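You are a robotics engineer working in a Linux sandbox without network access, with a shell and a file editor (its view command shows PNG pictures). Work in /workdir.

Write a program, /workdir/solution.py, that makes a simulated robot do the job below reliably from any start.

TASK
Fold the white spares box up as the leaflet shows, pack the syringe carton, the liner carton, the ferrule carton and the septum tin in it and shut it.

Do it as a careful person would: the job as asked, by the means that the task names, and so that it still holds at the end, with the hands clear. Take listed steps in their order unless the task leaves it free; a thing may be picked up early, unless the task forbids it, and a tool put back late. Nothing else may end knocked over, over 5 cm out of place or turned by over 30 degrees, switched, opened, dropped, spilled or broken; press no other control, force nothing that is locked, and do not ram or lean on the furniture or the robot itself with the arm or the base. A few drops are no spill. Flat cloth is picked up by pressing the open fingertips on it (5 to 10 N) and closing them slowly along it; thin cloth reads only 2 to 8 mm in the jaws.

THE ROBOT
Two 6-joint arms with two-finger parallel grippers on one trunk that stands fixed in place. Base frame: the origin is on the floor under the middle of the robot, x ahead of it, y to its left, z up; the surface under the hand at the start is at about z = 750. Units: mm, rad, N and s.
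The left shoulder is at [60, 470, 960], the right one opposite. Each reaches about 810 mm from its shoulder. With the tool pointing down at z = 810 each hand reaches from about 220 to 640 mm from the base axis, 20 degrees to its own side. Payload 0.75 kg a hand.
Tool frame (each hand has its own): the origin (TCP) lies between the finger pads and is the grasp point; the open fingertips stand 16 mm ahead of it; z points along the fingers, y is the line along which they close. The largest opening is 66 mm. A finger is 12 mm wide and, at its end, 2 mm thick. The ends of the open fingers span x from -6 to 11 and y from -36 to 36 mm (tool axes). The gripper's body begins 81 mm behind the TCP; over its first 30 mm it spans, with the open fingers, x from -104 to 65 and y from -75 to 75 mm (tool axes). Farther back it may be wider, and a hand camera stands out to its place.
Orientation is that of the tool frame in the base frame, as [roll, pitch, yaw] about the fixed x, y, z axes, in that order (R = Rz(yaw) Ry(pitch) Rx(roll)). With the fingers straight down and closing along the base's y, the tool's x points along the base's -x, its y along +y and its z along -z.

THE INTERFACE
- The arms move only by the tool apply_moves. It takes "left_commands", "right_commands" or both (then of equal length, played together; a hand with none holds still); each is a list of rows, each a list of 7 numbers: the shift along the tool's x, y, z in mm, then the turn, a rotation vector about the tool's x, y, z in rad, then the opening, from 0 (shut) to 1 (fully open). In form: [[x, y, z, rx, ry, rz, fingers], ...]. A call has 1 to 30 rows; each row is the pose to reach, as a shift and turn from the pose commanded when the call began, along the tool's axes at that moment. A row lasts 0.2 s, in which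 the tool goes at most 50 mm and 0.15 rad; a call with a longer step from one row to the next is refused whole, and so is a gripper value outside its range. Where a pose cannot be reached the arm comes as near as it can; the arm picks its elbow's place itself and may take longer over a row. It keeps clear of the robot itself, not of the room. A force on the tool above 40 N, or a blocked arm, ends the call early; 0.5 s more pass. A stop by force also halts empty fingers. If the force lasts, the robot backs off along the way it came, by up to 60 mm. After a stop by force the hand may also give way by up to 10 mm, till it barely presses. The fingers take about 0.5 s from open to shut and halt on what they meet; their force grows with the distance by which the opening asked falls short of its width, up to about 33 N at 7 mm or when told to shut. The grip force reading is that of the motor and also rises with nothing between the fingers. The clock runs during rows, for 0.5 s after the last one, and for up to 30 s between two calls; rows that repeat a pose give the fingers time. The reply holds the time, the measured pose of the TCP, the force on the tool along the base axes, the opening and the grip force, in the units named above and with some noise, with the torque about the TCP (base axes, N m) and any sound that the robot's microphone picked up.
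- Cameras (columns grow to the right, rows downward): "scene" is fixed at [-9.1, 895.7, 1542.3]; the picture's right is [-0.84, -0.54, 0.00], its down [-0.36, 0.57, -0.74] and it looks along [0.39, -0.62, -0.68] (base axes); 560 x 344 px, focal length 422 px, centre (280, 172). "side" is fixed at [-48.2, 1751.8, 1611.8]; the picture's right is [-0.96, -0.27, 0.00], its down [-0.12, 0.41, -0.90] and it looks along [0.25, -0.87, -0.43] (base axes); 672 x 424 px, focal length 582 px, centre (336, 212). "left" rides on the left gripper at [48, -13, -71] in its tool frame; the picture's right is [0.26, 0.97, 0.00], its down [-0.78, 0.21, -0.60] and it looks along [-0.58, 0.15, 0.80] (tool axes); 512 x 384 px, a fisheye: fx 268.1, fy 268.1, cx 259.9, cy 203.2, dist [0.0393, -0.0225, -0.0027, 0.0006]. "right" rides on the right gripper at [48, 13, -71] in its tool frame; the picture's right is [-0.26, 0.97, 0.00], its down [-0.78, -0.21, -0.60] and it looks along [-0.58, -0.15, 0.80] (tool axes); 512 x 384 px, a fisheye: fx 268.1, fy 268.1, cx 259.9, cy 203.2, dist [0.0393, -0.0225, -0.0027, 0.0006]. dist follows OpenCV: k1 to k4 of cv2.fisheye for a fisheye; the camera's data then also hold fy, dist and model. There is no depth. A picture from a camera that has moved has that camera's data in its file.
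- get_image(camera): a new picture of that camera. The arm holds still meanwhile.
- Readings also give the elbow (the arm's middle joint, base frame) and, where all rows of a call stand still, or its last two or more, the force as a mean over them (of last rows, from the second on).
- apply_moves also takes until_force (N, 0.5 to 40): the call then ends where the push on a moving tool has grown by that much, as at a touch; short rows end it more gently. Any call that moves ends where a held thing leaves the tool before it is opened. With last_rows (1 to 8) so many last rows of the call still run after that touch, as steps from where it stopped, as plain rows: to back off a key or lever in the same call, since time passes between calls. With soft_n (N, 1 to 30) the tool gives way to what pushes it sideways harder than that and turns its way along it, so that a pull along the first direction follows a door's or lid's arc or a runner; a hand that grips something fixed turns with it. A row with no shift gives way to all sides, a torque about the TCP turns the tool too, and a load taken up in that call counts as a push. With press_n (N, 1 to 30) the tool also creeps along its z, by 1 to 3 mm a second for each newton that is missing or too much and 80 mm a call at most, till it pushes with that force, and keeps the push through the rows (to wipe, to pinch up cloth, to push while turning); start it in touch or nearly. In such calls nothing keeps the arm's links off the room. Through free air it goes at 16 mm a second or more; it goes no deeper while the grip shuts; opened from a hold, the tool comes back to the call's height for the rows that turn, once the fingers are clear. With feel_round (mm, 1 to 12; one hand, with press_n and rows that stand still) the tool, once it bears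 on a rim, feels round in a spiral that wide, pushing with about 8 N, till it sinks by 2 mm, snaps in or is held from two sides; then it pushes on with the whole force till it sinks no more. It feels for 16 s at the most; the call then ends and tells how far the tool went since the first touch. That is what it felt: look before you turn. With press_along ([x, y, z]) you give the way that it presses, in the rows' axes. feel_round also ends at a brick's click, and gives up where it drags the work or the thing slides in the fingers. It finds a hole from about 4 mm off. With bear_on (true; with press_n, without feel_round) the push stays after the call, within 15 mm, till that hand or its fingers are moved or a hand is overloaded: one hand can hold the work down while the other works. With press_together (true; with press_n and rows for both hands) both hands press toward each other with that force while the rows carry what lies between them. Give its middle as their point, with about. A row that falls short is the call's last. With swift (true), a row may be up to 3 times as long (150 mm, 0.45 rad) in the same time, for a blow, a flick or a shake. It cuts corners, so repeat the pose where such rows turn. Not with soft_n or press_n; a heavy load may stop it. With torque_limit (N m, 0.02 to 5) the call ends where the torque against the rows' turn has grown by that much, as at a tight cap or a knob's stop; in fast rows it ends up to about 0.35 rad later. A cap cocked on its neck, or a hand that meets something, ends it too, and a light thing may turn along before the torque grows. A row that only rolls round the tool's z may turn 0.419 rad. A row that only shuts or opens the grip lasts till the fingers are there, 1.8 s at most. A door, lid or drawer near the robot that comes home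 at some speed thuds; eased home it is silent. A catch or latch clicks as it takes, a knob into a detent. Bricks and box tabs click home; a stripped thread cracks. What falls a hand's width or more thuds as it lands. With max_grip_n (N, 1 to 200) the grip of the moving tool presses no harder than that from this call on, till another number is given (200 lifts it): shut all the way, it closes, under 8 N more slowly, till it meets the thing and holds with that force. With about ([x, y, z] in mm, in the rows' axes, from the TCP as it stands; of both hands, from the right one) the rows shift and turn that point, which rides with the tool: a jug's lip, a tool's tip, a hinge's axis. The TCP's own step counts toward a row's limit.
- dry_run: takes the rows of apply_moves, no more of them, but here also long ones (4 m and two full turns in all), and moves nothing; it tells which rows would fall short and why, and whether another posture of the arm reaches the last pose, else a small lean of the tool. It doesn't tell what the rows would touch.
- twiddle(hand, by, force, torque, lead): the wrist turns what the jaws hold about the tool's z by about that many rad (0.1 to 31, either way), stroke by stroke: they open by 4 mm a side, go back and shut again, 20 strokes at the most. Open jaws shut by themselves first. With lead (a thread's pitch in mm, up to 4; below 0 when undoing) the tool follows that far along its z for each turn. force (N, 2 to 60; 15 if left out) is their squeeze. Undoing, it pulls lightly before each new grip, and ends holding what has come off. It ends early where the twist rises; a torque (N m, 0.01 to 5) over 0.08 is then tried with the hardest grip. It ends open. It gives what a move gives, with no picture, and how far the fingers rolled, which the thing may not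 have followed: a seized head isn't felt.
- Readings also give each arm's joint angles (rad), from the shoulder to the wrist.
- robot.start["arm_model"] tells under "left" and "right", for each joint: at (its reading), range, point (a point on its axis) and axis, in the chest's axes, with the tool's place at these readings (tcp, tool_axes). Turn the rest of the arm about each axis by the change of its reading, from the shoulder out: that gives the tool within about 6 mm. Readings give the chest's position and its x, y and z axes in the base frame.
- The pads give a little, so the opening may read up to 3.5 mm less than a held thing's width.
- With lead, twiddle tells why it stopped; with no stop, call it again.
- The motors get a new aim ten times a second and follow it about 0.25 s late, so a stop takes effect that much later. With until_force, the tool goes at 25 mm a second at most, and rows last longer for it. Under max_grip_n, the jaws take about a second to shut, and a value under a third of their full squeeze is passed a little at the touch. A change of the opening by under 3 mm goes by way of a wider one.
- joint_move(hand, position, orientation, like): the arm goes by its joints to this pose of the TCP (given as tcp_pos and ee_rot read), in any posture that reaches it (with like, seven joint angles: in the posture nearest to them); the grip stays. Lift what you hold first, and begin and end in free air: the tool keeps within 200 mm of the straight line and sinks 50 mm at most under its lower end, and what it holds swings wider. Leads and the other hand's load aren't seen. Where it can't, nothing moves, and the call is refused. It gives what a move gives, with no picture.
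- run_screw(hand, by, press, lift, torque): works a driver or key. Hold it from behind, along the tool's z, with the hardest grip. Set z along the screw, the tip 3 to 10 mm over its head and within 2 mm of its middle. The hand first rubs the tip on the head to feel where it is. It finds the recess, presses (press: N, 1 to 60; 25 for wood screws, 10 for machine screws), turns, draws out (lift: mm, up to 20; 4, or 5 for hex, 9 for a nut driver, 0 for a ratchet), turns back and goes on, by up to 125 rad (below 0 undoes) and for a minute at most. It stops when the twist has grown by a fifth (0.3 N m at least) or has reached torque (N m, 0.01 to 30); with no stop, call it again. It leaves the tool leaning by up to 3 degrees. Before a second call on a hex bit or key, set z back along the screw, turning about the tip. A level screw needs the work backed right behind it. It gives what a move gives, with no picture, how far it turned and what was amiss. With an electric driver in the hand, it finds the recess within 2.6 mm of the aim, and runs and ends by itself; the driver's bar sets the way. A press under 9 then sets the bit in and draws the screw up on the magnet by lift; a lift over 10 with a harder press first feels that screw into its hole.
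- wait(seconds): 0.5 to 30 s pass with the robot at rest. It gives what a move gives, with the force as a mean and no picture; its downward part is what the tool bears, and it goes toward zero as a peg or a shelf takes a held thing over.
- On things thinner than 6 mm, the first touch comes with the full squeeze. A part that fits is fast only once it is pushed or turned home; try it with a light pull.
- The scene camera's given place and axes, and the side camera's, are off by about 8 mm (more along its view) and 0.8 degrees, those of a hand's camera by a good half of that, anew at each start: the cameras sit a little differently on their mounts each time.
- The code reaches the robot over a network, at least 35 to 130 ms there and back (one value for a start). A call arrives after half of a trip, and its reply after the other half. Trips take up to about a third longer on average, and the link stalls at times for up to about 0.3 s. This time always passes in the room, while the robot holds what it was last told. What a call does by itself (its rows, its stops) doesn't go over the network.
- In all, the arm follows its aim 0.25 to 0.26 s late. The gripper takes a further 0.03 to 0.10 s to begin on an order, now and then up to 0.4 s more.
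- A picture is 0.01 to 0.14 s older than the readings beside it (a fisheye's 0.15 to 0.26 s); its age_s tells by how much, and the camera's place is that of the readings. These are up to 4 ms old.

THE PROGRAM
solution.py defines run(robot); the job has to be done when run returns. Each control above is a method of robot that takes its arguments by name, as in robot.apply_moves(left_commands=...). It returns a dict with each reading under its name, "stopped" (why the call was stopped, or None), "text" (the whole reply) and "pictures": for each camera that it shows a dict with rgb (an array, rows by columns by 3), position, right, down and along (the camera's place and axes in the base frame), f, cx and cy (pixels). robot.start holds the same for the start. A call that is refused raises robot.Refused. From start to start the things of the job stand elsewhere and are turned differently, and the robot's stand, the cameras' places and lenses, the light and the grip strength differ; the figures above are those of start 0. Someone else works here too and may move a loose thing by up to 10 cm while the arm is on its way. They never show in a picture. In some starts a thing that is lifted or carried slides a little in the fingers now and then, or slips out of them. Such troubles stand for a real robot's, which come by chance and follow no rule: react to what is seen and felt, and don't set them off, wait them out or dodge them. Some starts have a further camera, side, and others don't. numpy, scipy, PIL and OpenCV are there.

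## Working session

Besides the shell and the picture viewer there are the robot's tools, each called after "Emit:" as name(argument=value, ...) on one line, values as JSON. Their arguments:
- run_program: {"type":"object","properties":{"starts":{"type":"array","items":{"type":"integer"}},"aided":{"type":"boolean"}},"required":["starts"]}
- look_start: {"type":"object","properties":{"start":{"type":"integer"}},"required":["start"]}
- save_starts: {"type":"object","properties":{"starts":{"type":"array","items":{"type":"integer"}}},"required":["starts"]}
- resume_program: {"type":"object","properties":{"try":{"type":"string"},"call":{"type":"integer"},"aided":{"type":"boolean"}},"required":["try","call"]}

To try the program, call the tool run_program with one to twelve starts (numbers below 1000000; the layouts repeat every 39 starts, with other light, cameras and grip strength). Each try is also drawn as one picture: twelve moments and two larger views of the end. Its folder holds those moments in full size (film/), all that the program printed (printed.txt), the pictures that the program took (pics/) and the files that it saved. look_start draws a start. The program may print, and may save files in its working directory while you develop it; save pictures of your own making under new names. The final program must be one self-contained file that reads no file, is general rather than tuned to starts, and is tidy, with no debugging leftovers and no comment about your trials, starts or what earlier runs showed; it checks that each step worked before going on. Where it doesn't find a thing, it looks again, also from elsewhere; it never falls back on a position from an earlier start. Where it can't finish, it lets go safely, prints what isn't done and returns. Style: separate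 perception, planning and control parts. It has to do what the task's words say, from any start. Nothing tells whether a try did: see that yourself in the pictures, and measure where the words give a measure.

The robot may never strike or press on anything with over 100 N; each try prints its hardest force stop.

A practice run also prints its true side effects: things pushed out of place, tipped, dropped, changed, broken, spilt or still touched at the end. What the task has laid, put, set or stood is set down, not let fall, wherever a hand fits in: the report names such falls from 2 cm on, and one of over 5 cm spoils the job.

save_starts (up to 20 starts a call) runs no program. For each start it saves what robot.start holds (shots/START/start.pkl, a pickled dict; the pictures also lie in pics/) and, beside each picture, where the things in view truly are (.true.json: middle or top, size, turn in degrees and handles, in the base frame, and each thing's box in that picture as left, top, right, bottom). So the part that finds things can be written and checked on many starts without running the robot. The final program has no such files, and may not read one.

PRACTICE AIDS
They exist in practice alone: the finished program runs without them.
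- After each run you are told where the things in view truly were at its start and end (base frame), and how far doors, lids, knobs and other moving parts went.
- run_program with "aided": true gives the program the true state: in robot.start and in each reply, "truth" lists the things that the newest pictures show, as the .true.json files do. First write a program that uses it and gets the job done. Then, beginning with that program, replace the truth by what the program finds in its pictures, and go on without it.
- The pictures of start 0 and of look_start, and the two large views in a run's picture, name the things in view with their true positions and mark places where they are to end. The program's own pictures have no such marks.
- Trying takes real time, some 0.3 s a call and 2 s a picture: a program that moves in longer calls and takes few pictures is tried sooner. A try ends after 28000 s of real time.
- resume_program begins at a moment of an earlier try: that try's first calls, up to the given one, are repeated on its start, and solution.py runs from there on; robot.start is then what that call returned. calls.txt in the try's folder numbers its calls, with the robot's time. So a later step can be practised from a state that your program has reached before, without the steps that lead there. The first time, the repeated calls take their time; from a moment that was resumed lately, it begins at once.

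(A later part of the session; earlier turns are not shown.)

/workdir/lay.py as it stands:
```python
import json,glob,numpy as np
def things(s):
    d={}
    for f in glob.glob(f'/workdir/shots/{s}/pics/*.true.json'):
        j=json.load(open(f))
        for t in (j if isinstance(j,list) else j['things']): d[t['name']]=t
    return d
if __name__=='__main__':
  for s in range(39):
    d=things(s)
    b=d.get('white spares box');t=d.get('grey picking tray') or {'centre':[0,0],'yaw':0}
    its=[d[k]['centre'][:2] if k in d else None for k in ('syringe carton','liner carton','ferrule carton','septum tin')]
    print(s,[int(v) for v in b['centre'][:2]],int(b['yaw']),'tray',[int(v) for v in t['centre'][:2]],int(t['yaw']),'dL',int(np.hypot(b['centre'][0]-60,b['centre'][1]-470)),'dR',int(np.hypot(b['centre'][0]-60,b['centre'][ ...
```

```bash
cd /workdir; for e in 31 32 33 44 45 46 47; do echo "== e$e"; cat exp/e$e.py; done; python3 lay.py
```

```text
== e31
RESUME = '/workdir/runs/053_start0/state_v.pkl'
def experiment(R):
    tr, L, Rt = R.tracker, R.left, R.right; flip = R.extra['flip']; B = tr.floor(); tau = -48; XR = -55
    v = lambda y, z, w, N=0: Step(B @ tool_pose((48, y, z), (-.4, 0, -1), Y, flip=1), w, N)
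    a = vec(0, -sin(tau), -cos(tau)); c = vec(0, -cos(tau), sin(tau))
    def rt(x, z, w=0, N=0): return Step(B @ tool_pose(FW(vec(x, XR, z)), a, c, flip=-1), w, N)
    R.move(Rt, [Step(Rt.aim.T, 34)], rest=1); R.move(Rt, [rt(25, 90, 30)], speed=60); R.jump(Rt, rt(25, 100).T)
    R.move(L, [v(-78.1, 13, 12.5, 8)], rest=2); OUT.append(fstr(R))
    R.travel(Rt, [rt(0, 80, 1), rt(-12, 68, 1)], speed=60); OUT.append(fstr(R) + rsay(R, Rt, B)); flush()
    for x, z, N in ((-13, 56, 0), (-13, 55, 10), (-14, 54, 20), (-17, 53, 20), (-20, 52, 22), (-23, 51, 24), (-26, 50, 28)):
        R.move(Rt, [rt(x, z, 1, N)], speed=20, rest=2); OUT.append(f"N{N}" + fstr(R) + rsay(R, Rt, B) + sounds(R)); flush()
    R.picture('left'); save_state(R, 'home', flip=flip)
    R.move(L, [v(-78.1, 13, 0, 6)], rest=4); OUT.append('sq' + fstr(R) + sounds(R))
    R.move(Rt, [rt(-16, 70, 1), rt(30, 100, 1)], speed=60); OUT.append(fstr(R))
    R.move(L, [v(-78, 16, 50)], rest=2); OUT.append(fstr(R)); flush()
    save_state(R, 'end', flip=flip)
== e32
RESUME = '/workdir/runs/055_start0/state_home.pkl'
def experiment(R):
    tr, L, Rt = R.tracker, R.left, R.right; flip = R.extra['flip']; B = tr.floor(); tau = -48; XR = -55
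    v = lambda y, z, w, N=0: Step(B @ tool_pose((48, y, z), (-.4, 0, -1), Y, flip=1), w, N)
    a = vec(0, -sin(tau), -cos(tau)); c = vec(0, -cos(tau), sin(tau))
    def rt(x, z, w=0, N=0): return Step(B @ tool_pose(FW(vec(x, XR, z)), a, c, flip=-1), w, N)
    for k in range(3):
        R._took(R.robot.wait(seconds=4)); OUT.append(fstr(R) + rsay(R, Rt, B) + sounds(R)); flush()
    for x, z, N in ((-26, 50, 36), (-27, 50, 44), (-29, 50, 50)):
        R.move(Rt, [rt(x, z, 1, N)], speed=20, rest=2); OUT.append(f"N{N}" + fstr(R) + rsay(R, Rt, B) + sounds(R))
        R._took(R.robot.wait(seconds=4)); OUT.append(fstr(R) + sounds(R)); flush()
    R.picture('left'); save_state(R, 'home', flip=flip)
    R.move(L, [v(-78.1, 13, 0, 6)], rest=4); OUT.append('sq' + fstr(R) + sounds(R))
    R.move(Rt, [rt(-16, 70, 1), rt(30, 100, 1)], speed=60); OUT.append(fstr(R))
    R.move(L, [v(-78, 16, 50)], rest=2); OUT.append(fstr(R)); flush()
    save_state(R, 'end', flip=flip)
== e33
RESUME = '/workdir/runs/056_start0/state_home.pkl'
def experiment(R):
    tr, L, Rt = R.tracker, R.left, R.right; flip = R.extra['flip']; B = tr.floor(); tau = -48; XR = -55
    v = lambda y, z, w, N=0: Step(B @ tool_pose((48, y, z), (-.4, 0, -1), Y, flip=1), w, N)
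    a = vec(0, -sin(tau), -cos(tau)); c = vec(0, -cos(tau), sin(tau))
    def rt(x, z, w=0, N=0): return Step(B @ tool_pose(FW(vec(x, XR, z)), a, c, flip=-1), w, N)
    fine = lambda: ' '.join(f"{true_angle(R, h):.1f}" for h in ('front', 'top', 'inner', 'side_l', 'side_r', 'ear_lf', 'ear_rf')) + f" w{L.width} g{L.squeeze} " + sounds(R)
    for w in (11, 10, 9, 8, 7, 10, 5, 9):
        R.move(L, [v(-78.1, 13, w, 8)], rest=6); print(w, fine(), rsay(R, Rt, B))
    save_state(R, 'home', flip=flip)
    R.move(L, [v(-78, 16, 50)], rest=2); print(fine())
== e44
RESUME = '/workdir/runs/068_start0/state_flap.pkl'
def experiment(R):
    tr, L, Rt = R.tracker, R.left, R.right
    assert true_angle(R, 'flap') > 95
    R.move(Rt, [Step(pose(None, 30 * Z) @ Rt.aim.T)]); tlook(R, tr.floor() @ grip((0, 60, 150), -Z, Y)); ridge_pin(R, 20)
    clamp(R, 'wing_l', -18)
    for e in ('ear_lb', 'ear_rb'): fold_ear(R, e, 160, 39, 37, 5)
    raise_back(R); save_state(R, 'back')
    tlook(R, tr.floor() @ grip((0, -20, 170), -Z, Y)); B = tr.floor()
    R.move(Rt, [Step(pose(None, 40 * Z) @ Rt.aim.T)], speed=60); backstop(R, B)
    shut2(R, B); save_state(R, 'shut')
== e45
RESUME = '/workdir/runs/064_start0/state_locked.pkl'
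def experiment(R):
    tr, L, Rt = R.tracker, R.left, R.right
    assert true_angle(R, 'inner') > 90
    for e in ('ear_lb', 'ear_rb'): fold_ear(R, e, 160, 39, 37, 5)
    C, r = crease_up(R, 'flap', 0); lift_back(R, C, r); save_state(R, 'back')
    roll_wing(R, 'wing_l', 20); roll_wing(R, 'wing_r', 35); save_state(R, 'wings')
== e46
RESUME = '/workdir/runs/064_start0/state_locked.pkl'
def experiment(R):
    tr, L, Rt = R.tracker, R.left, R.right
    assert true_angle(R, 'inner') > 90
    for e in ('ear_lb', 'ear_rb'): fold_ear(R, e, 160, 39, 37, 5)
    C, r = crease_up(R, 'flap', 0); lift_back(R, C, r)
    roll_wing(R, 'wing_l'); roll_wing(R, 'wing_r'); air_flap(R); save_state(R, 'wings')
    tlook(R, tr.floor() @ grip((0, -20, 170), -Z, Y)); B = tr.floor()
    R.move(Rt, [Step(pose(None, 40 * Z) @ Rt.aim.T)], speed=60); backstop(R, B)
    shut3(R, B); save_state(R, 'shut')
== e47
RESUME = '/workdir/runs/076_start0/state_wings.pkl'
def experiment(R):
    tr, L, Rt = R.tracker, R.left, R.right
    tlook(R, tr.floor() @ grip((0, -20, 170), -Z, Y)); B = tr.floor(); OUT.append(lstr(R))
    R.move(Rt, [Step(pose(None, 40 * Z) @ Rt.aim.T)], speed=60); backstop(R, B)
    shut3(R, B); save_state(R, 'shut')
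0 [412, 257] 0 tray [392, -135] -123 dL 411 dR 807 itemsL 768 R 503
1 [455, 260] 32 tray [453, -156] -9 dL 447 dR 830 itemsL 825 R 571
2 [460, 215] -14 tray [447, -97] -84 dL 474 dR 793 itemsL 732 R 609
3 [389, 211] -4 tray [343, -122] -85 dL 418 dR 756 itemsL 692 R 513
4 [398, 273] -10 tray [397, -100] -31 dL 391 dR 816 itemsL 739 R 587
5 [435, 283] 15 tray [474, -102] -14 dL 419 dR 841 itemsL 789 R 628
6 [367, 315] 31 tray [385, -44] 50 dL 343 dR 842 itemsL 693 R 583
7 [377, 279] 0 tray [417, -46] 99 dL 370 dR 813 itemsL 700 R 641
8 [434, 267] 9 tray [463, -109] -89 dL 425 dR 826 itemsL 758 R 610
9 [392, 211] -6 tray [419, -231] -104 dL 421 dR 757 itemsL 848 R 495
10 [393, 181] -7 tray [418, -131] -101 dL 440 dR 731 itemsL 760 R 548
11 [451, 300] 6 tray [431, -109] 61 dL 426 dR 863 itemsL 775 R 585
12 [348, 249] 2 tray [0, 0] 0 dL 363 dR 774 itemsL 789 R 464
13 [459, 167] 7 tray [411, -211] -160 dL 501 dR 751 itemsL 853 R 501
14 [374, 104] -10 tray [373, -255] -29 dL 482 dR 654 itemsL 871 R 460
15 [431, 269] -7 tray [451, -132] 142 dL 421 dR 826 itemsL 750 R 600
16 [375, 393] 15 tray [347, 1] -101 dL 324 dR 918 itemsL 612 R 587
17 [490, 296] 0 tray [494, -103] 154 dL 463 dR 878 itemsL 762 R 654
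18 [346, 263] 9 tray [0, 0] 0 dL 353 dR 786 itemsL 770 R 534
19 [396, 392] 29 tray [470, 14] -17 dL 344 dR 925 itemsL 692 R 716
20 [379, 278] 6 tray [392, -124] 169 dL 372 dR 813 itemsL 749 R 565
21 [472, 215] 1 tray [462, -191] -86 dL 484 dR 799 itemsL 818 R 565
22 [342, 217] -17 tray [406, -138] 10 dL 378 dR 742 itemsL 786 R 533
23 [445, 290] -1 tray [461, -139] 175 dL 425 dR 851 itemsL 800 R 604
24 [341, 173] 29 tray [422, -269] 13 dL 408 dR 701 itemsL 908 R 446
25 [348, 224] -13 tray [342, -160] -10 dL 378 dR 751 itemsL 779 R 495
26 [415, 230] -12 tray [388, -114] -175 dL 428 dR 784 itemsL 750 R 566
27 [404, 256] -8 tray [462, -119] -27 dL 405 dR 803 itemsL 790 R 616
28 [381, 252] 12 tray [394, -152] 48 dL 388 dR 790 itemsL 792 R 517
29 [484, 197] 1 tray [494, -218] 67 dL 504 dR 790 itemsL 900 R 583
30 [377, 207] -10 tray [385, -136] -93 dL 411 dR 747 itemsL 737 R 528
31 [442, 306] 0 tray [452, -79] -41 dL 415 dR 864 itemsL 739 R 641
32 [481, 277] 8 tray [0, 0] 0 dL 463 dR 857 itemsL 771 R 653
33 [434, 235] 30 tray [395, -126] 176 dL 441 dR 798 itemsL 759 R 565
34 [374, 211] -5 tray [366, -273] -170 dL 407 dR 749 itemsL 889 R 435
35 [484, 242] 11 tray [468, -181] 157 dL 481 dR 828 itemsL 822 R 586
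36 [470, 337] 15 tray [481, -57] -138 dL 431 dR 905 itemsL 762 R 639
37 [454, 216] 0 tray [521, -125] -93 dL 468 dR 791 itemsL 812 R 646
38 [356, 263] 3 tray [410, -182] 19 dL 361 dR 790 itemsL 823 R 491
```

View /workdir/start0/pics/000_scene.png

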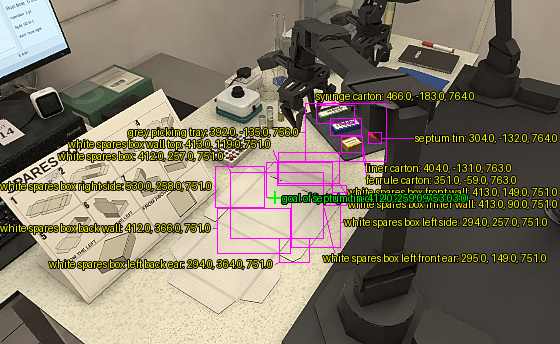

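```bash
cd /workdir; ls exp; for e in 29 30 36 37 38 39 40; do echo "== e$e"; cat exp/e$e.py; done; cat show; ls runs | tail -30
```

```text
e1.py
e10.py
e11.py
e12.py
e13.py
e14.py
e15.py
e16.py
e17.py
e18.py
e19.py
e2.py
e20.py
e21.py
e22.py
e23.py
e24.py
e25.py
e26.py
e27.py
e28.py
e29.py
e3.py
e30.py
e31.py
e32.py
e33.py
e34.py
e35.py
e36.py
e37.py
e38.py
e39.py
e4.py
e40.py
e41.py
e42.py
e43.py
e44.py
e45.py
e46.py
e47.py
e5.py
e6.py
e7.py
e8.py
e9.py
lib.py
lib_old.py
m46.py
== e29
RESUME = '/workdir/runs/044_start0/state_cal.pkl'
def experiment(R):
    tr, L, Rt = R.tracker, R.left, R.right; flip = R.extra['flip']
    R.travel(Rt, [Step(pose(None, (0, -60, 30)) @ Rt.aim.T)])
    B, rt, on = notch(R); save_state(R, 'notch', flip=flip)
    v = v_close(R, B); save_state(R, 'v', flip=flip)
    R.move(L, [v(-78.1, 14, 11.5, 2)], rest=2); OUT.append(fstr(R))
    for k, N in enumerate((12, 17, 22, 28)):
        R.move(Rt, [rt(on(95), 17 - k, N, 1)], speed=20, rest=2); OUT.append(f"N{N}" + fstr(R) + f"{Rt.width} g{Rt.squeeze}" + rsay(R, Rt, B) + sounds(R))
    flush(); R.picture('left'); save_state(R, 'home', flip=flip)
    R.move(Rt, [rt(on(90, 6), 40)], rest=1); R.move(Rt, [rt(on(90, 6) + vec(35, 0, 35), 40)]); OUT.append(fstr(R))
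    R.move(L, [v(-78, 16, 50)], rest=2); R.move(L, [v(-78, 100, 50)]); OUT.append(fstr(R)); flush()
    save_state(R, 'end', flip=flip)
== e30
RESUME = '/workdir/runs/053_start0/state_v.pkl'
def experiment(R):
    tr, L, Rt = R.tracker, R.left, R.right; flip = R.extra['flip']; B = tr.floor(); tau = -48; XR = -55
    v = lambda y, z, w, N=0: Step(B @ tool_pose((48, y, z), (-.4, 0, -1), Y, flip=1), w, N)
    a = vec(0, -sin(tau), -cos(tau)); c = vec(0, -cos(tau), sin(tau))
    def rt(x, z, w=0, N=0): return Step(B @ tool_pose(FW(vec(x, XR, z)), a, c, flip=-1), w, N)
    R.move(Rt, [Step(Rt.aim.T, 34)], rest=1); R.move(Rt, [rt(25, 80, 30)], speed=60); OUT.append(fstr(R))
    R.move(L, [v(-78.1, 13, 11.5, 6)], rest=2); OUT.append(fstr(R))
    R.travel(Rt, [rt(0, 80, 1), rt(-16, 68, 1)], speed=60); OUT.append(fstr(R) + rsay(R, Rt, B)); flush()
    for k, N in enumerate((0, 8, 16, 24, 32)):
        R.move(Rt, [rt(-17 - k * 0.5, 56 - k, 1, N)], speed=20, rest=2); OUT.append(f"N{N}" + fstr(R) + rsay(R, Rt, B) + sounds(R)); flush()
    R.picture('left'); save_state(R, 'home', flip=flip)
    R.move(L, [v(-78.1, 13, 0, 6)], rest=4); OUT.append('sq' + fstr(R) + sounds(R))
    R.move(Rt, [rt(-16, 70, 1), rt(30, 100, 1)], speed=60); OUT.append(fstr(R))
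    R.move(L, [v(-78, 16, 50)], rest=2); R.move(L, [v(-78, 100, 50)]); OUT.append(fstr(R)); flush()
    save_state(R, 'end', flip=flip)
== e36
def experiment(R):
    tr, L, Rt = R.tracker, R.left, R.right
    calibrate(R); t = R.robot.truth['grey picking tray'][1]; T = flat_pose(*t['centre'], t['yaw'])
    top = apply(T, [(a * t['size'][0] / 2, b * t['size'][1] / 2, 0) for a in (-1, 1) for b in (-1, 1)])[:, 1].max()
    drag(R, 365, max(top + 240, 240), 0, N=20); tlook(R, tr.floor() @ grip((0, 0, 130), -Z, Y)); R.travel(L, [Step(pose(None, (40, 120, 40)) @ L.aim.T)])
    rcal(R); B = tr.floor()
    pin = lambda z, N=0: Step(B @ tool_pose((30, 15, CARD + z), (0, -.25, -1), Y, 20, flip=1), 20, N)
    R.swing(L, pin(90)); R.travel(L, [pin(7)], speed=100); R.move(L, [pin(0, 14)], speed=25, rest=1); save_state(R, 'pin')
    for N, into in ((4, 3), (4, 7), (10, 3), (10, 7), (0, 5)):
        rt = scoop(R, B, N, into, 10)
        R.move(Rt, [rt(135, 10)], speed=60)
== e37
def experiment(R):
    tr, L, Rt = R.tracker, R.left, R.right
    calibrate(R); t = R.robot.truth['grey picking tray'][1]; T = flat_pose(*t['centre'], t['yaw'])
    top = apply(T, [(a * t['size'][0] / 2, b * t['size'][1] / 2, 0) for a in (-1, 1) for b in (-1, 1)])[:, 1].max()
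    drag(R, 395, max(top + 225, 230), yaw_of(tr.floor())); tlook(R, tr.floor() @ grip((0, 0, 130), -Z, Y)); R.travel(L, [Step(pose(None, (40, 120, 40)) @ L.aim.T)])
    rcal(R); rpin(R); save_state(R, 'pin')
    for name, along in (('side_r', 0), ('wing_r', 18), ('flap', 0)):
        flip = flip_for(L, lambda f: [Crease(tr.floor(), name, f, along).step((50, 0, 0), t) for t in (-25, 0, 20)])
        for t, N in ((-6, 6), (-14, 6), (-25, 6), (-14, 12)):
            tlook(R, Crease(tr.floor(), name, flip, along).tool((25, 0, 85), -10)); OUT.pop()
            lscoop(R, name, Crease(tr.floor(), name, flip, along), t, N)
        flush(name, tr_str(R.robot)[:22])
== e38
def experiment(R):
    tr, L, Rt = R.tracker, R.left, R.right
    calibrate(R); t = R.robot.truth['grey picking tray'][1]; T = flat_pose(*t['centre'], t['yaw'])
    top = apply(T, [(a * t['size'][0] / 2, b * t['size'][1] / 2, 0) for a in (-1, 1) for b in (-1, 1)])[:, 1].max()
    drag(R, 405, max(top + 225, 230), yaw_of(tr.floor())); tlook(R, tr.floor() @ grip((0, 0, 130), -Z, Y)); OUT.clear()
    for tag, kw in (('const', {}), ('f6', dict(force=6)), ('f12', dict(force=12)), ('light', dict(want=10, force=5)), ('c3', dict(ex=3)), ('fast', dict(force=9, turn=40, rolls=((14,),)))):
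        for name, along in (('side_r', 0), ('wing_r', 18), ('flap', 0)):
            flip = flip_for(L, lambda f: [Crease(tr.floor(), name, f, along).step((20, 0, 0), t) for t in (-5, 0, 20)])
            tlook(R, Crease(tr.floor(), name, flip, along).tool((25, 0, 85), 0)); OUT.pop()
            try: pinch6(R, name, Crease(tr.floor(), name, flip, along), **kw)
            except Trouble as e: recover(R, e); OUT[-1] = OUT[-1][:50]; R.jump(L, L.aim.T)
        flush(tag)
== e39
RESUME = '/workdir/runs/057_start0/state_home.pkl'
def experiment(R):
    tr, L, Rt = R.tracker, R.left, R.right; B = tr.floor()
    assert np.linalg.norm(L.pose[:3, 3] - L.aim.T[:3, 3]) < 12 and 8 < L.width < 11
    v = lambda y, z, w, N=0: Step(B @ tool_pose((48, y, z), (-.4, 0, -1), Y, flip=1), w, N)
    R.move(L, [v(-78, 16, 40)], rest=2); R.move(L, [v(-78, 100, 40)])
    R.move(Rt, [Step(pose(None, 20 * Z) @ Rt.aim.T), Step(pose(None, (0, -100, 100)) @ Rt.aim.T)]); OUT.append(fstr(R)); flush()
    assert true_angle(R, 'top') > 78
    R.jump(L, L.aim.T)
    tlook(R, B @ grip((0, 0, 130), -Z, Y)); drag(R, 410, 235, yaw_of(tr.floor()))
    tlook(R, tr.floor() @ grip((0, 100, 130), -Z, Y)); ridge_pin(R)
    save_state(R, 'locked')
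    for name, along in (('wing_r', 18), ('wing_l', -18), ('flap', 0)):
        flip = crease_up(R, name, along); save_state(R, name, flip=flip)
== e40
RESUME = '/workdir/runs/064_start0/state_locked.pkl'
def pinch8(R, name, C, want=20, force=8, rolls=(4, 9, 15, 22, 29, 36), hold=5, keep=16):
    L = R.left; n = C.length; gap = 3.5; w = min(66, n + gap + 13); E = vec(n + gap, 0, -CARD / 2)
    N, t = balance(R, C, E, w, want); E = vec(n - 2.5, 0, E[2])
    R.move(L, [Step(C.tool(E, t, w - gap - 1, OUTER), 0, N)], rest=5, max_grip_n=force)
    w = L.width + 1; P = apply(inv(C.frame) @ C.tool(E, t, w, OUTER), (TIP_MIDDLE, -C.flip * w / 2, TIP)); d = w - n
    span = lambda r: d * cos(r) + np.sqrt(n * n - (d * sin(r))**2)
    for r in rolls:
        R.move(L, [Step(C.tool(P - X * r / 12, t + r, span(r), INNER), 0, N)], turn=20, rest=1); note(R, C, name, f'r{r}N{N:.0f}')
        N += np.clip(keep - fz(R), -3, 6)
        if L.width < 0.7 * n: break
    else: R._took(R.robot.wait(seconds=hold)); note(R, C, name, 'H', False)
    R.move(L, [Step(C.tool(P + 12 * Z, r, span(r), INNER), 66), C.step((n / 2, 0, 60), r * .6, 66)], max_grip_n=200)
def experiment(R):
    tr, L, Rt = R.tracker, R.left, R.right
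    assert np.linalg.norm(L.pose[:3, 3] - L.aim.T[:3, 3]) < 12 and true_angle(R, 'top') > 78
    for name, along in (('flap', 0), ('wing_l', -18), ('wing_r', 18)):
        flip = flip_for(L, lambda f: [Crease(tr.floor(), name, f, along).step((20, 0, 0), t) for t in (-5, 0, 10, 20, 30)])
        for k, force in enumerate((8, 5)):
            tlook(R, Crease(tr.floor(), name, flip, along).tool((22, 0, 85), 0)); a0 = ang(R, name); OUT.append(f'rest {a0}')
            if a0 > 19: break
            try: pinch8(R, name, Crease(tr.floor(), name, flip, along), force=force, rolls=(4, 9, 15, 22, 29, 36)[:6 - (name == 'wing_r')])
            except Trouble as e: recover(R, e); R.jump(L, L.aim.T)
            flush(name, flip, force)
        flush(tr_str(R.robot))
    save_state(R, 'pinched')
#!/bin/bash
# show RUN START [first line]
for s in ${2//,/ }; do echo "== $s"; sed -n "${3:-9},\$p" /workdir/runs/$1_start$s/more.txt | sed 's/err \[[^]]*\] \[[^]]*\]//; s/box \[[^]]*\]//; s/  */ /g; s/[a-z_]*=-\?[01] //g; s/[a-z_]*=-\?[01]$//' | cut -c1-${W:-170}; done
060_start5
061_start0
062_start0
062_start21
062_start3
062_start7
063_start39
063_start42
063_start46
064_start0
065_start0
066_start120
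066_start124
066_start3
066_start42
066_start46
066_start7
066_start81
066_start85
067_start0
068_start0
069_start0
070_start0
071_start0
072_start0
073_start0
074_start0
075_start0
076_start0
077_start0
```

```bash
cd /workdir; for e in 24 25 26 27 28 41 42; do echo "== e$e"; cat exp/e$e.py | cut -c1-260; done; cat runs/053_start0/more.txt | cut -c1-700
```

```text
== e24
RESUME = '/workdir/runs/035_start0/state_c.pkl'
def experiment(R):
    tr, L = R.tracker, R.left; flip = R.extra['flip']
    for k in range(3):
        try: roll_over(R, flip)
        except Trouble as e: recover(R, e); flush()
        tlook(R, Crease(tr.floor(), 'front', flip).tool((0, 0, 140), 0)); flush(tr_str(R.robot))
        if true_angle(R, 'front') > 80: break
    save_state(R, 'd', flip=flip)
== e25
RESUME = '/workdir/runs/035_start0/state_c.pkl'
def experiment(R):
    tr, L = R.tracker, R.left; flip = R.extra['flip']
    C = roll_in(R, flip); save_state(R, 'closed', flip=flip)
    for S, N in ((12, 24), (16, 30), (20, 34), (26, 36)):
        try:
            R.move(L, [Step(C.tool((-3.4, 0, 16), 0), 14, 0)], speed=25, rest=3, max_grip_n=200); OUT.append(fstr(R))
            R.move(L, [Step(C.tool((-3.4, 0, 22), 0), 14, 0)], speed=25, rest=1); note(R, C, 'front', 'up'); OUT.append(fstr(R))
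            R.move(L, [Step(C.tool((-3.4, 0, 22), 0), 0, 0)], speed=25, rest=4, max_grip_n=S); OUT.append(fstr(R))
            for z in (19, 14, 9):
                R.move(L, [Step(C.tool((-3.4, 0, z), 0), 0, N)], speed=20, rest=3); note(R, C, 'front', z); OUT.append(fstr(R) + sounds(R))
            R.robot.wait(seconds=5); OUT.append(fstr(R))
        except Trouble as e: OUT.append('TR ' + str(e)[:60] + fstr(R))
        flush(S)
    R.move(L, [Step(C.tool((-3.4, 0, 14), 0), 66)], speed=40, rest=3, max_grip_n=200); OUT.append(fstr(R))
    R.move(L, [Step(C.tool((-3.4, 0, 100), 0), 66)]); OUT.append(fstr(R)); flush()
    tlook(R, Crease(tr.floor(), 'front', flip).tool((0, 0, 140), 0)); flush(tr_str(R.robot))
    save_state(R, 'd', flip=flip)
== e26
RESUME = '/workdir/runs/038_start0/state_d.pkl'
def experiment(R):
    tr, L = R.tracker, R.left; flip = R.extra['flip']
    for v in (dict(), dict(r=0), dict(r=6)):
        try: ridge(R, flip, **v)
        except Trouble as e: recover(R, e); flush()
        tlook(R, Crease(tr.floor(), 'front', flip).tool((0, 0, 140), 0)); flush(v, tr_str(R.robot))
        if true_angle(R, 'top') > 75: break
    save_state(R, 'd', flip=flip)
== e27
RESUME = '/workdir/runs/031_start0/state_a.pkl'
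def experiment(R):
    tr, L = R.tracker, R.left; flip = R.extra['flip']
    for v in (dict(), dict(force=22, roll=30), dict(d=16, force=22, roll=30, want=26)):
        try: top_pinch(R, flip, **v)
        except Trouble as e: recover(R, e)
        flush(v); tlook(R, Crease(tr.floor(), 'front', flip).tool((40, 0, 120), 0)); flush(tr_str(R.robot))
        if true_angle(R, 'top') > 40: break
    save_state(R, 'top', flip=flip)
    for roll in (46, 46):
        try: clamp2(R, flip, roll=roll, force=5)
        except Trouble as e: recover(R, e)
        flush(); tlook(R, Crease(tr.floor(), 'front', flip).tool((20, 0, 140), 0)); flush(tr_str(R.robot))
    save_state(R, 'c', flip=flip)
== e28
RESUME = '/workdir/runs/035_start0/state_c.pkl'
def experiment(R):
    tr, L = R.tracker, R.left; flip = R.extra['flip']
    C = roll_in(R, flip); save_state(R, 'v', flip=flip)
    try: tilt_press(R, C)
    except Trouble as e: flush('TR', e)
    R.picture('left'); save_state(R, 'p', flip=flip)
    R.move(L, [Step(pose(None, 3 * Z) @ L.aim.T, 40)], rest=3, max_grip_n=200); OUT.append(fstr(R))
    R.move(L, [Step(L.aim.T @ pose(None, -30 * Z), 40)]); R.move(L, [Step(pose(None, 60 * Z) @ L.aim.T, 66)]); OUT.append(fstr(R)); flush()
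== e41
def experiment(R):
    tr, L, Rt = R.tracker, R.left, R.right
    calibrate(R); B = tr.floor(); drag(R, 400, np.clip(B[1, 3], 230, 300), yaw_of(B))
    kw = (dict(), dict(force=14, want=27), dict(pn=16), dict(force=200, want=24))[V % 4]; print(kw)
    for name, along in (('flap', 0), ('wing_l', -18), ('wing_r', 18), ('side_l', 0), ('side_r', 0)):
        roll = 30 if name[-1] == 'r' else 36
        flip = flip_for(L, lambda f: [Crease(tr.floor(), name, f, along).step((20, 0, 0), t) for t in (-5, 0, 10, 20, roll)])
        for k in range(5):
            tlook(R, Crease(tr.floor(), name, flip, along).tool((22, 0, 85), 0)); a0 = ang(R, name); OUT[-1] = f'R{a0:.0f}'
            if a0 > 20 or k == 4: break
            try: pinch9(R, name, Crease(tr.floor(), name, flip, along), roll=roll, verbose=k == 0 and name[0] != 's', **kw)
            except Trouble as e: recover(R, e); R.jump(L, L.aim.T)
        flush(name, flip)
== e42
RESUME = '/workdir/runs/064_start0/state_locked.pkl'
def experiment(R):
    tr, L, Rt = R.tracker, R.left, R.right
    for name, along in (('wing_r', 18), ('wing_l', -18), ('flap', 0)):
        C, r = crease_up(R, name, along); overfold(R, name, C, r); flush(name)
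        save_state(R, name)
l(27,10.9,5.2 F[-5, 4, 19]) x[-1. -0.  0.] ease 0.27 [f49 t0+68 e87,87 s83,83 y247 z0 w20 g0 F20]r(-54,-94.0,56.9 F[-7, -15, 4]) 69.4[f66 t0+68 e87,87 s83,83 y247 z0 w20 g0 F20]r(-54,-79.1,65.8 F[-10, -18, 4]) 93[f89 t0+68 e90,90 s83,83 y247 z0 w20 g0 F19]r(-54,-61.2,68.4 F[-10, -21, 4]) w45[f87 t0+68 e89,89 s83,83 y249 z0 w20 g0 F19]45.1 g0.7 w30[f88 t1+76 e89,89 s83,83 y249 z0 w20 g0 F20]29.7 g0.0 w19[f89 t1+85 e89,89 s83,83 y249 z0 w20 g0 F20]19.3 g0.9 N[f89 t5+114 e90,90 s83,83 y249 z0 w20 g0 F19]17.7 g2.4r(-54,-75.4,50.5 F[-2, -5, 10])
STATE notch call 383
[f89 t5+114 e90,90 s83,83 y249 z0 w20 g0 F-8] [f89 t5+114 e90,90 s83,83 y249 z0 w50 g0 F4] [f90 t11+119 e90,90 s84,84 y247 z0 w48 g1 F10]l(50,-76.3,37.4 F[-15, 11, 10]) [f90 t12+124 e90,90 s85,85 y242 z2 w42 g11 F0]l(51,-75.0,18.3 F[16, -8, 0]) [f90 t30+126 e90,90 s86,86 y246 z1 w26 g19 F-0]l(48,-72.7,14.9 F[-14, 10, 0]) [f90 t48+123 e90,90 s87,87 y248 z4 w14 g19 F0]l(47,-78.4,17.4 F[-9, 5, 0])
STATE v call 391
[f90 t52+122 e90,90 s88,88 y247 z2 w12 g6 F-0] N12[f90 t53+122 e90,90 s88,88 y247 z2 w12 g5 F0]17.6 g8.5r(-56,-74.9,47.5 F[1, 3, 2]) N17[f90 t53+122 e90,90 s88,88 y248 z2 w12 g4 F0]17.3 g9.5r(-56,-74.9,47.1 F[6, 10, 6]) N22[f90 t54+121 e90,90 s88,88 y248 z2 w12 g4 F-0]17.0 g16.0r(-56,-75.2,46.9 F[4, 8, 6]) N28[f90 t56+120 e90,90 s88,88 y248 z4 w12 g4 F0]16.8 g17.9r(-56,-76.7,46.6 F[8, 14, 10])
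STATE home call 397
[f90 t55+120 e90,90 s88,88 y246 z2 w12 g3 F3] [f52 t24+77 e87,87 s86,86 y259 z0 w50 g0 F-7]
STATE end call 402
```

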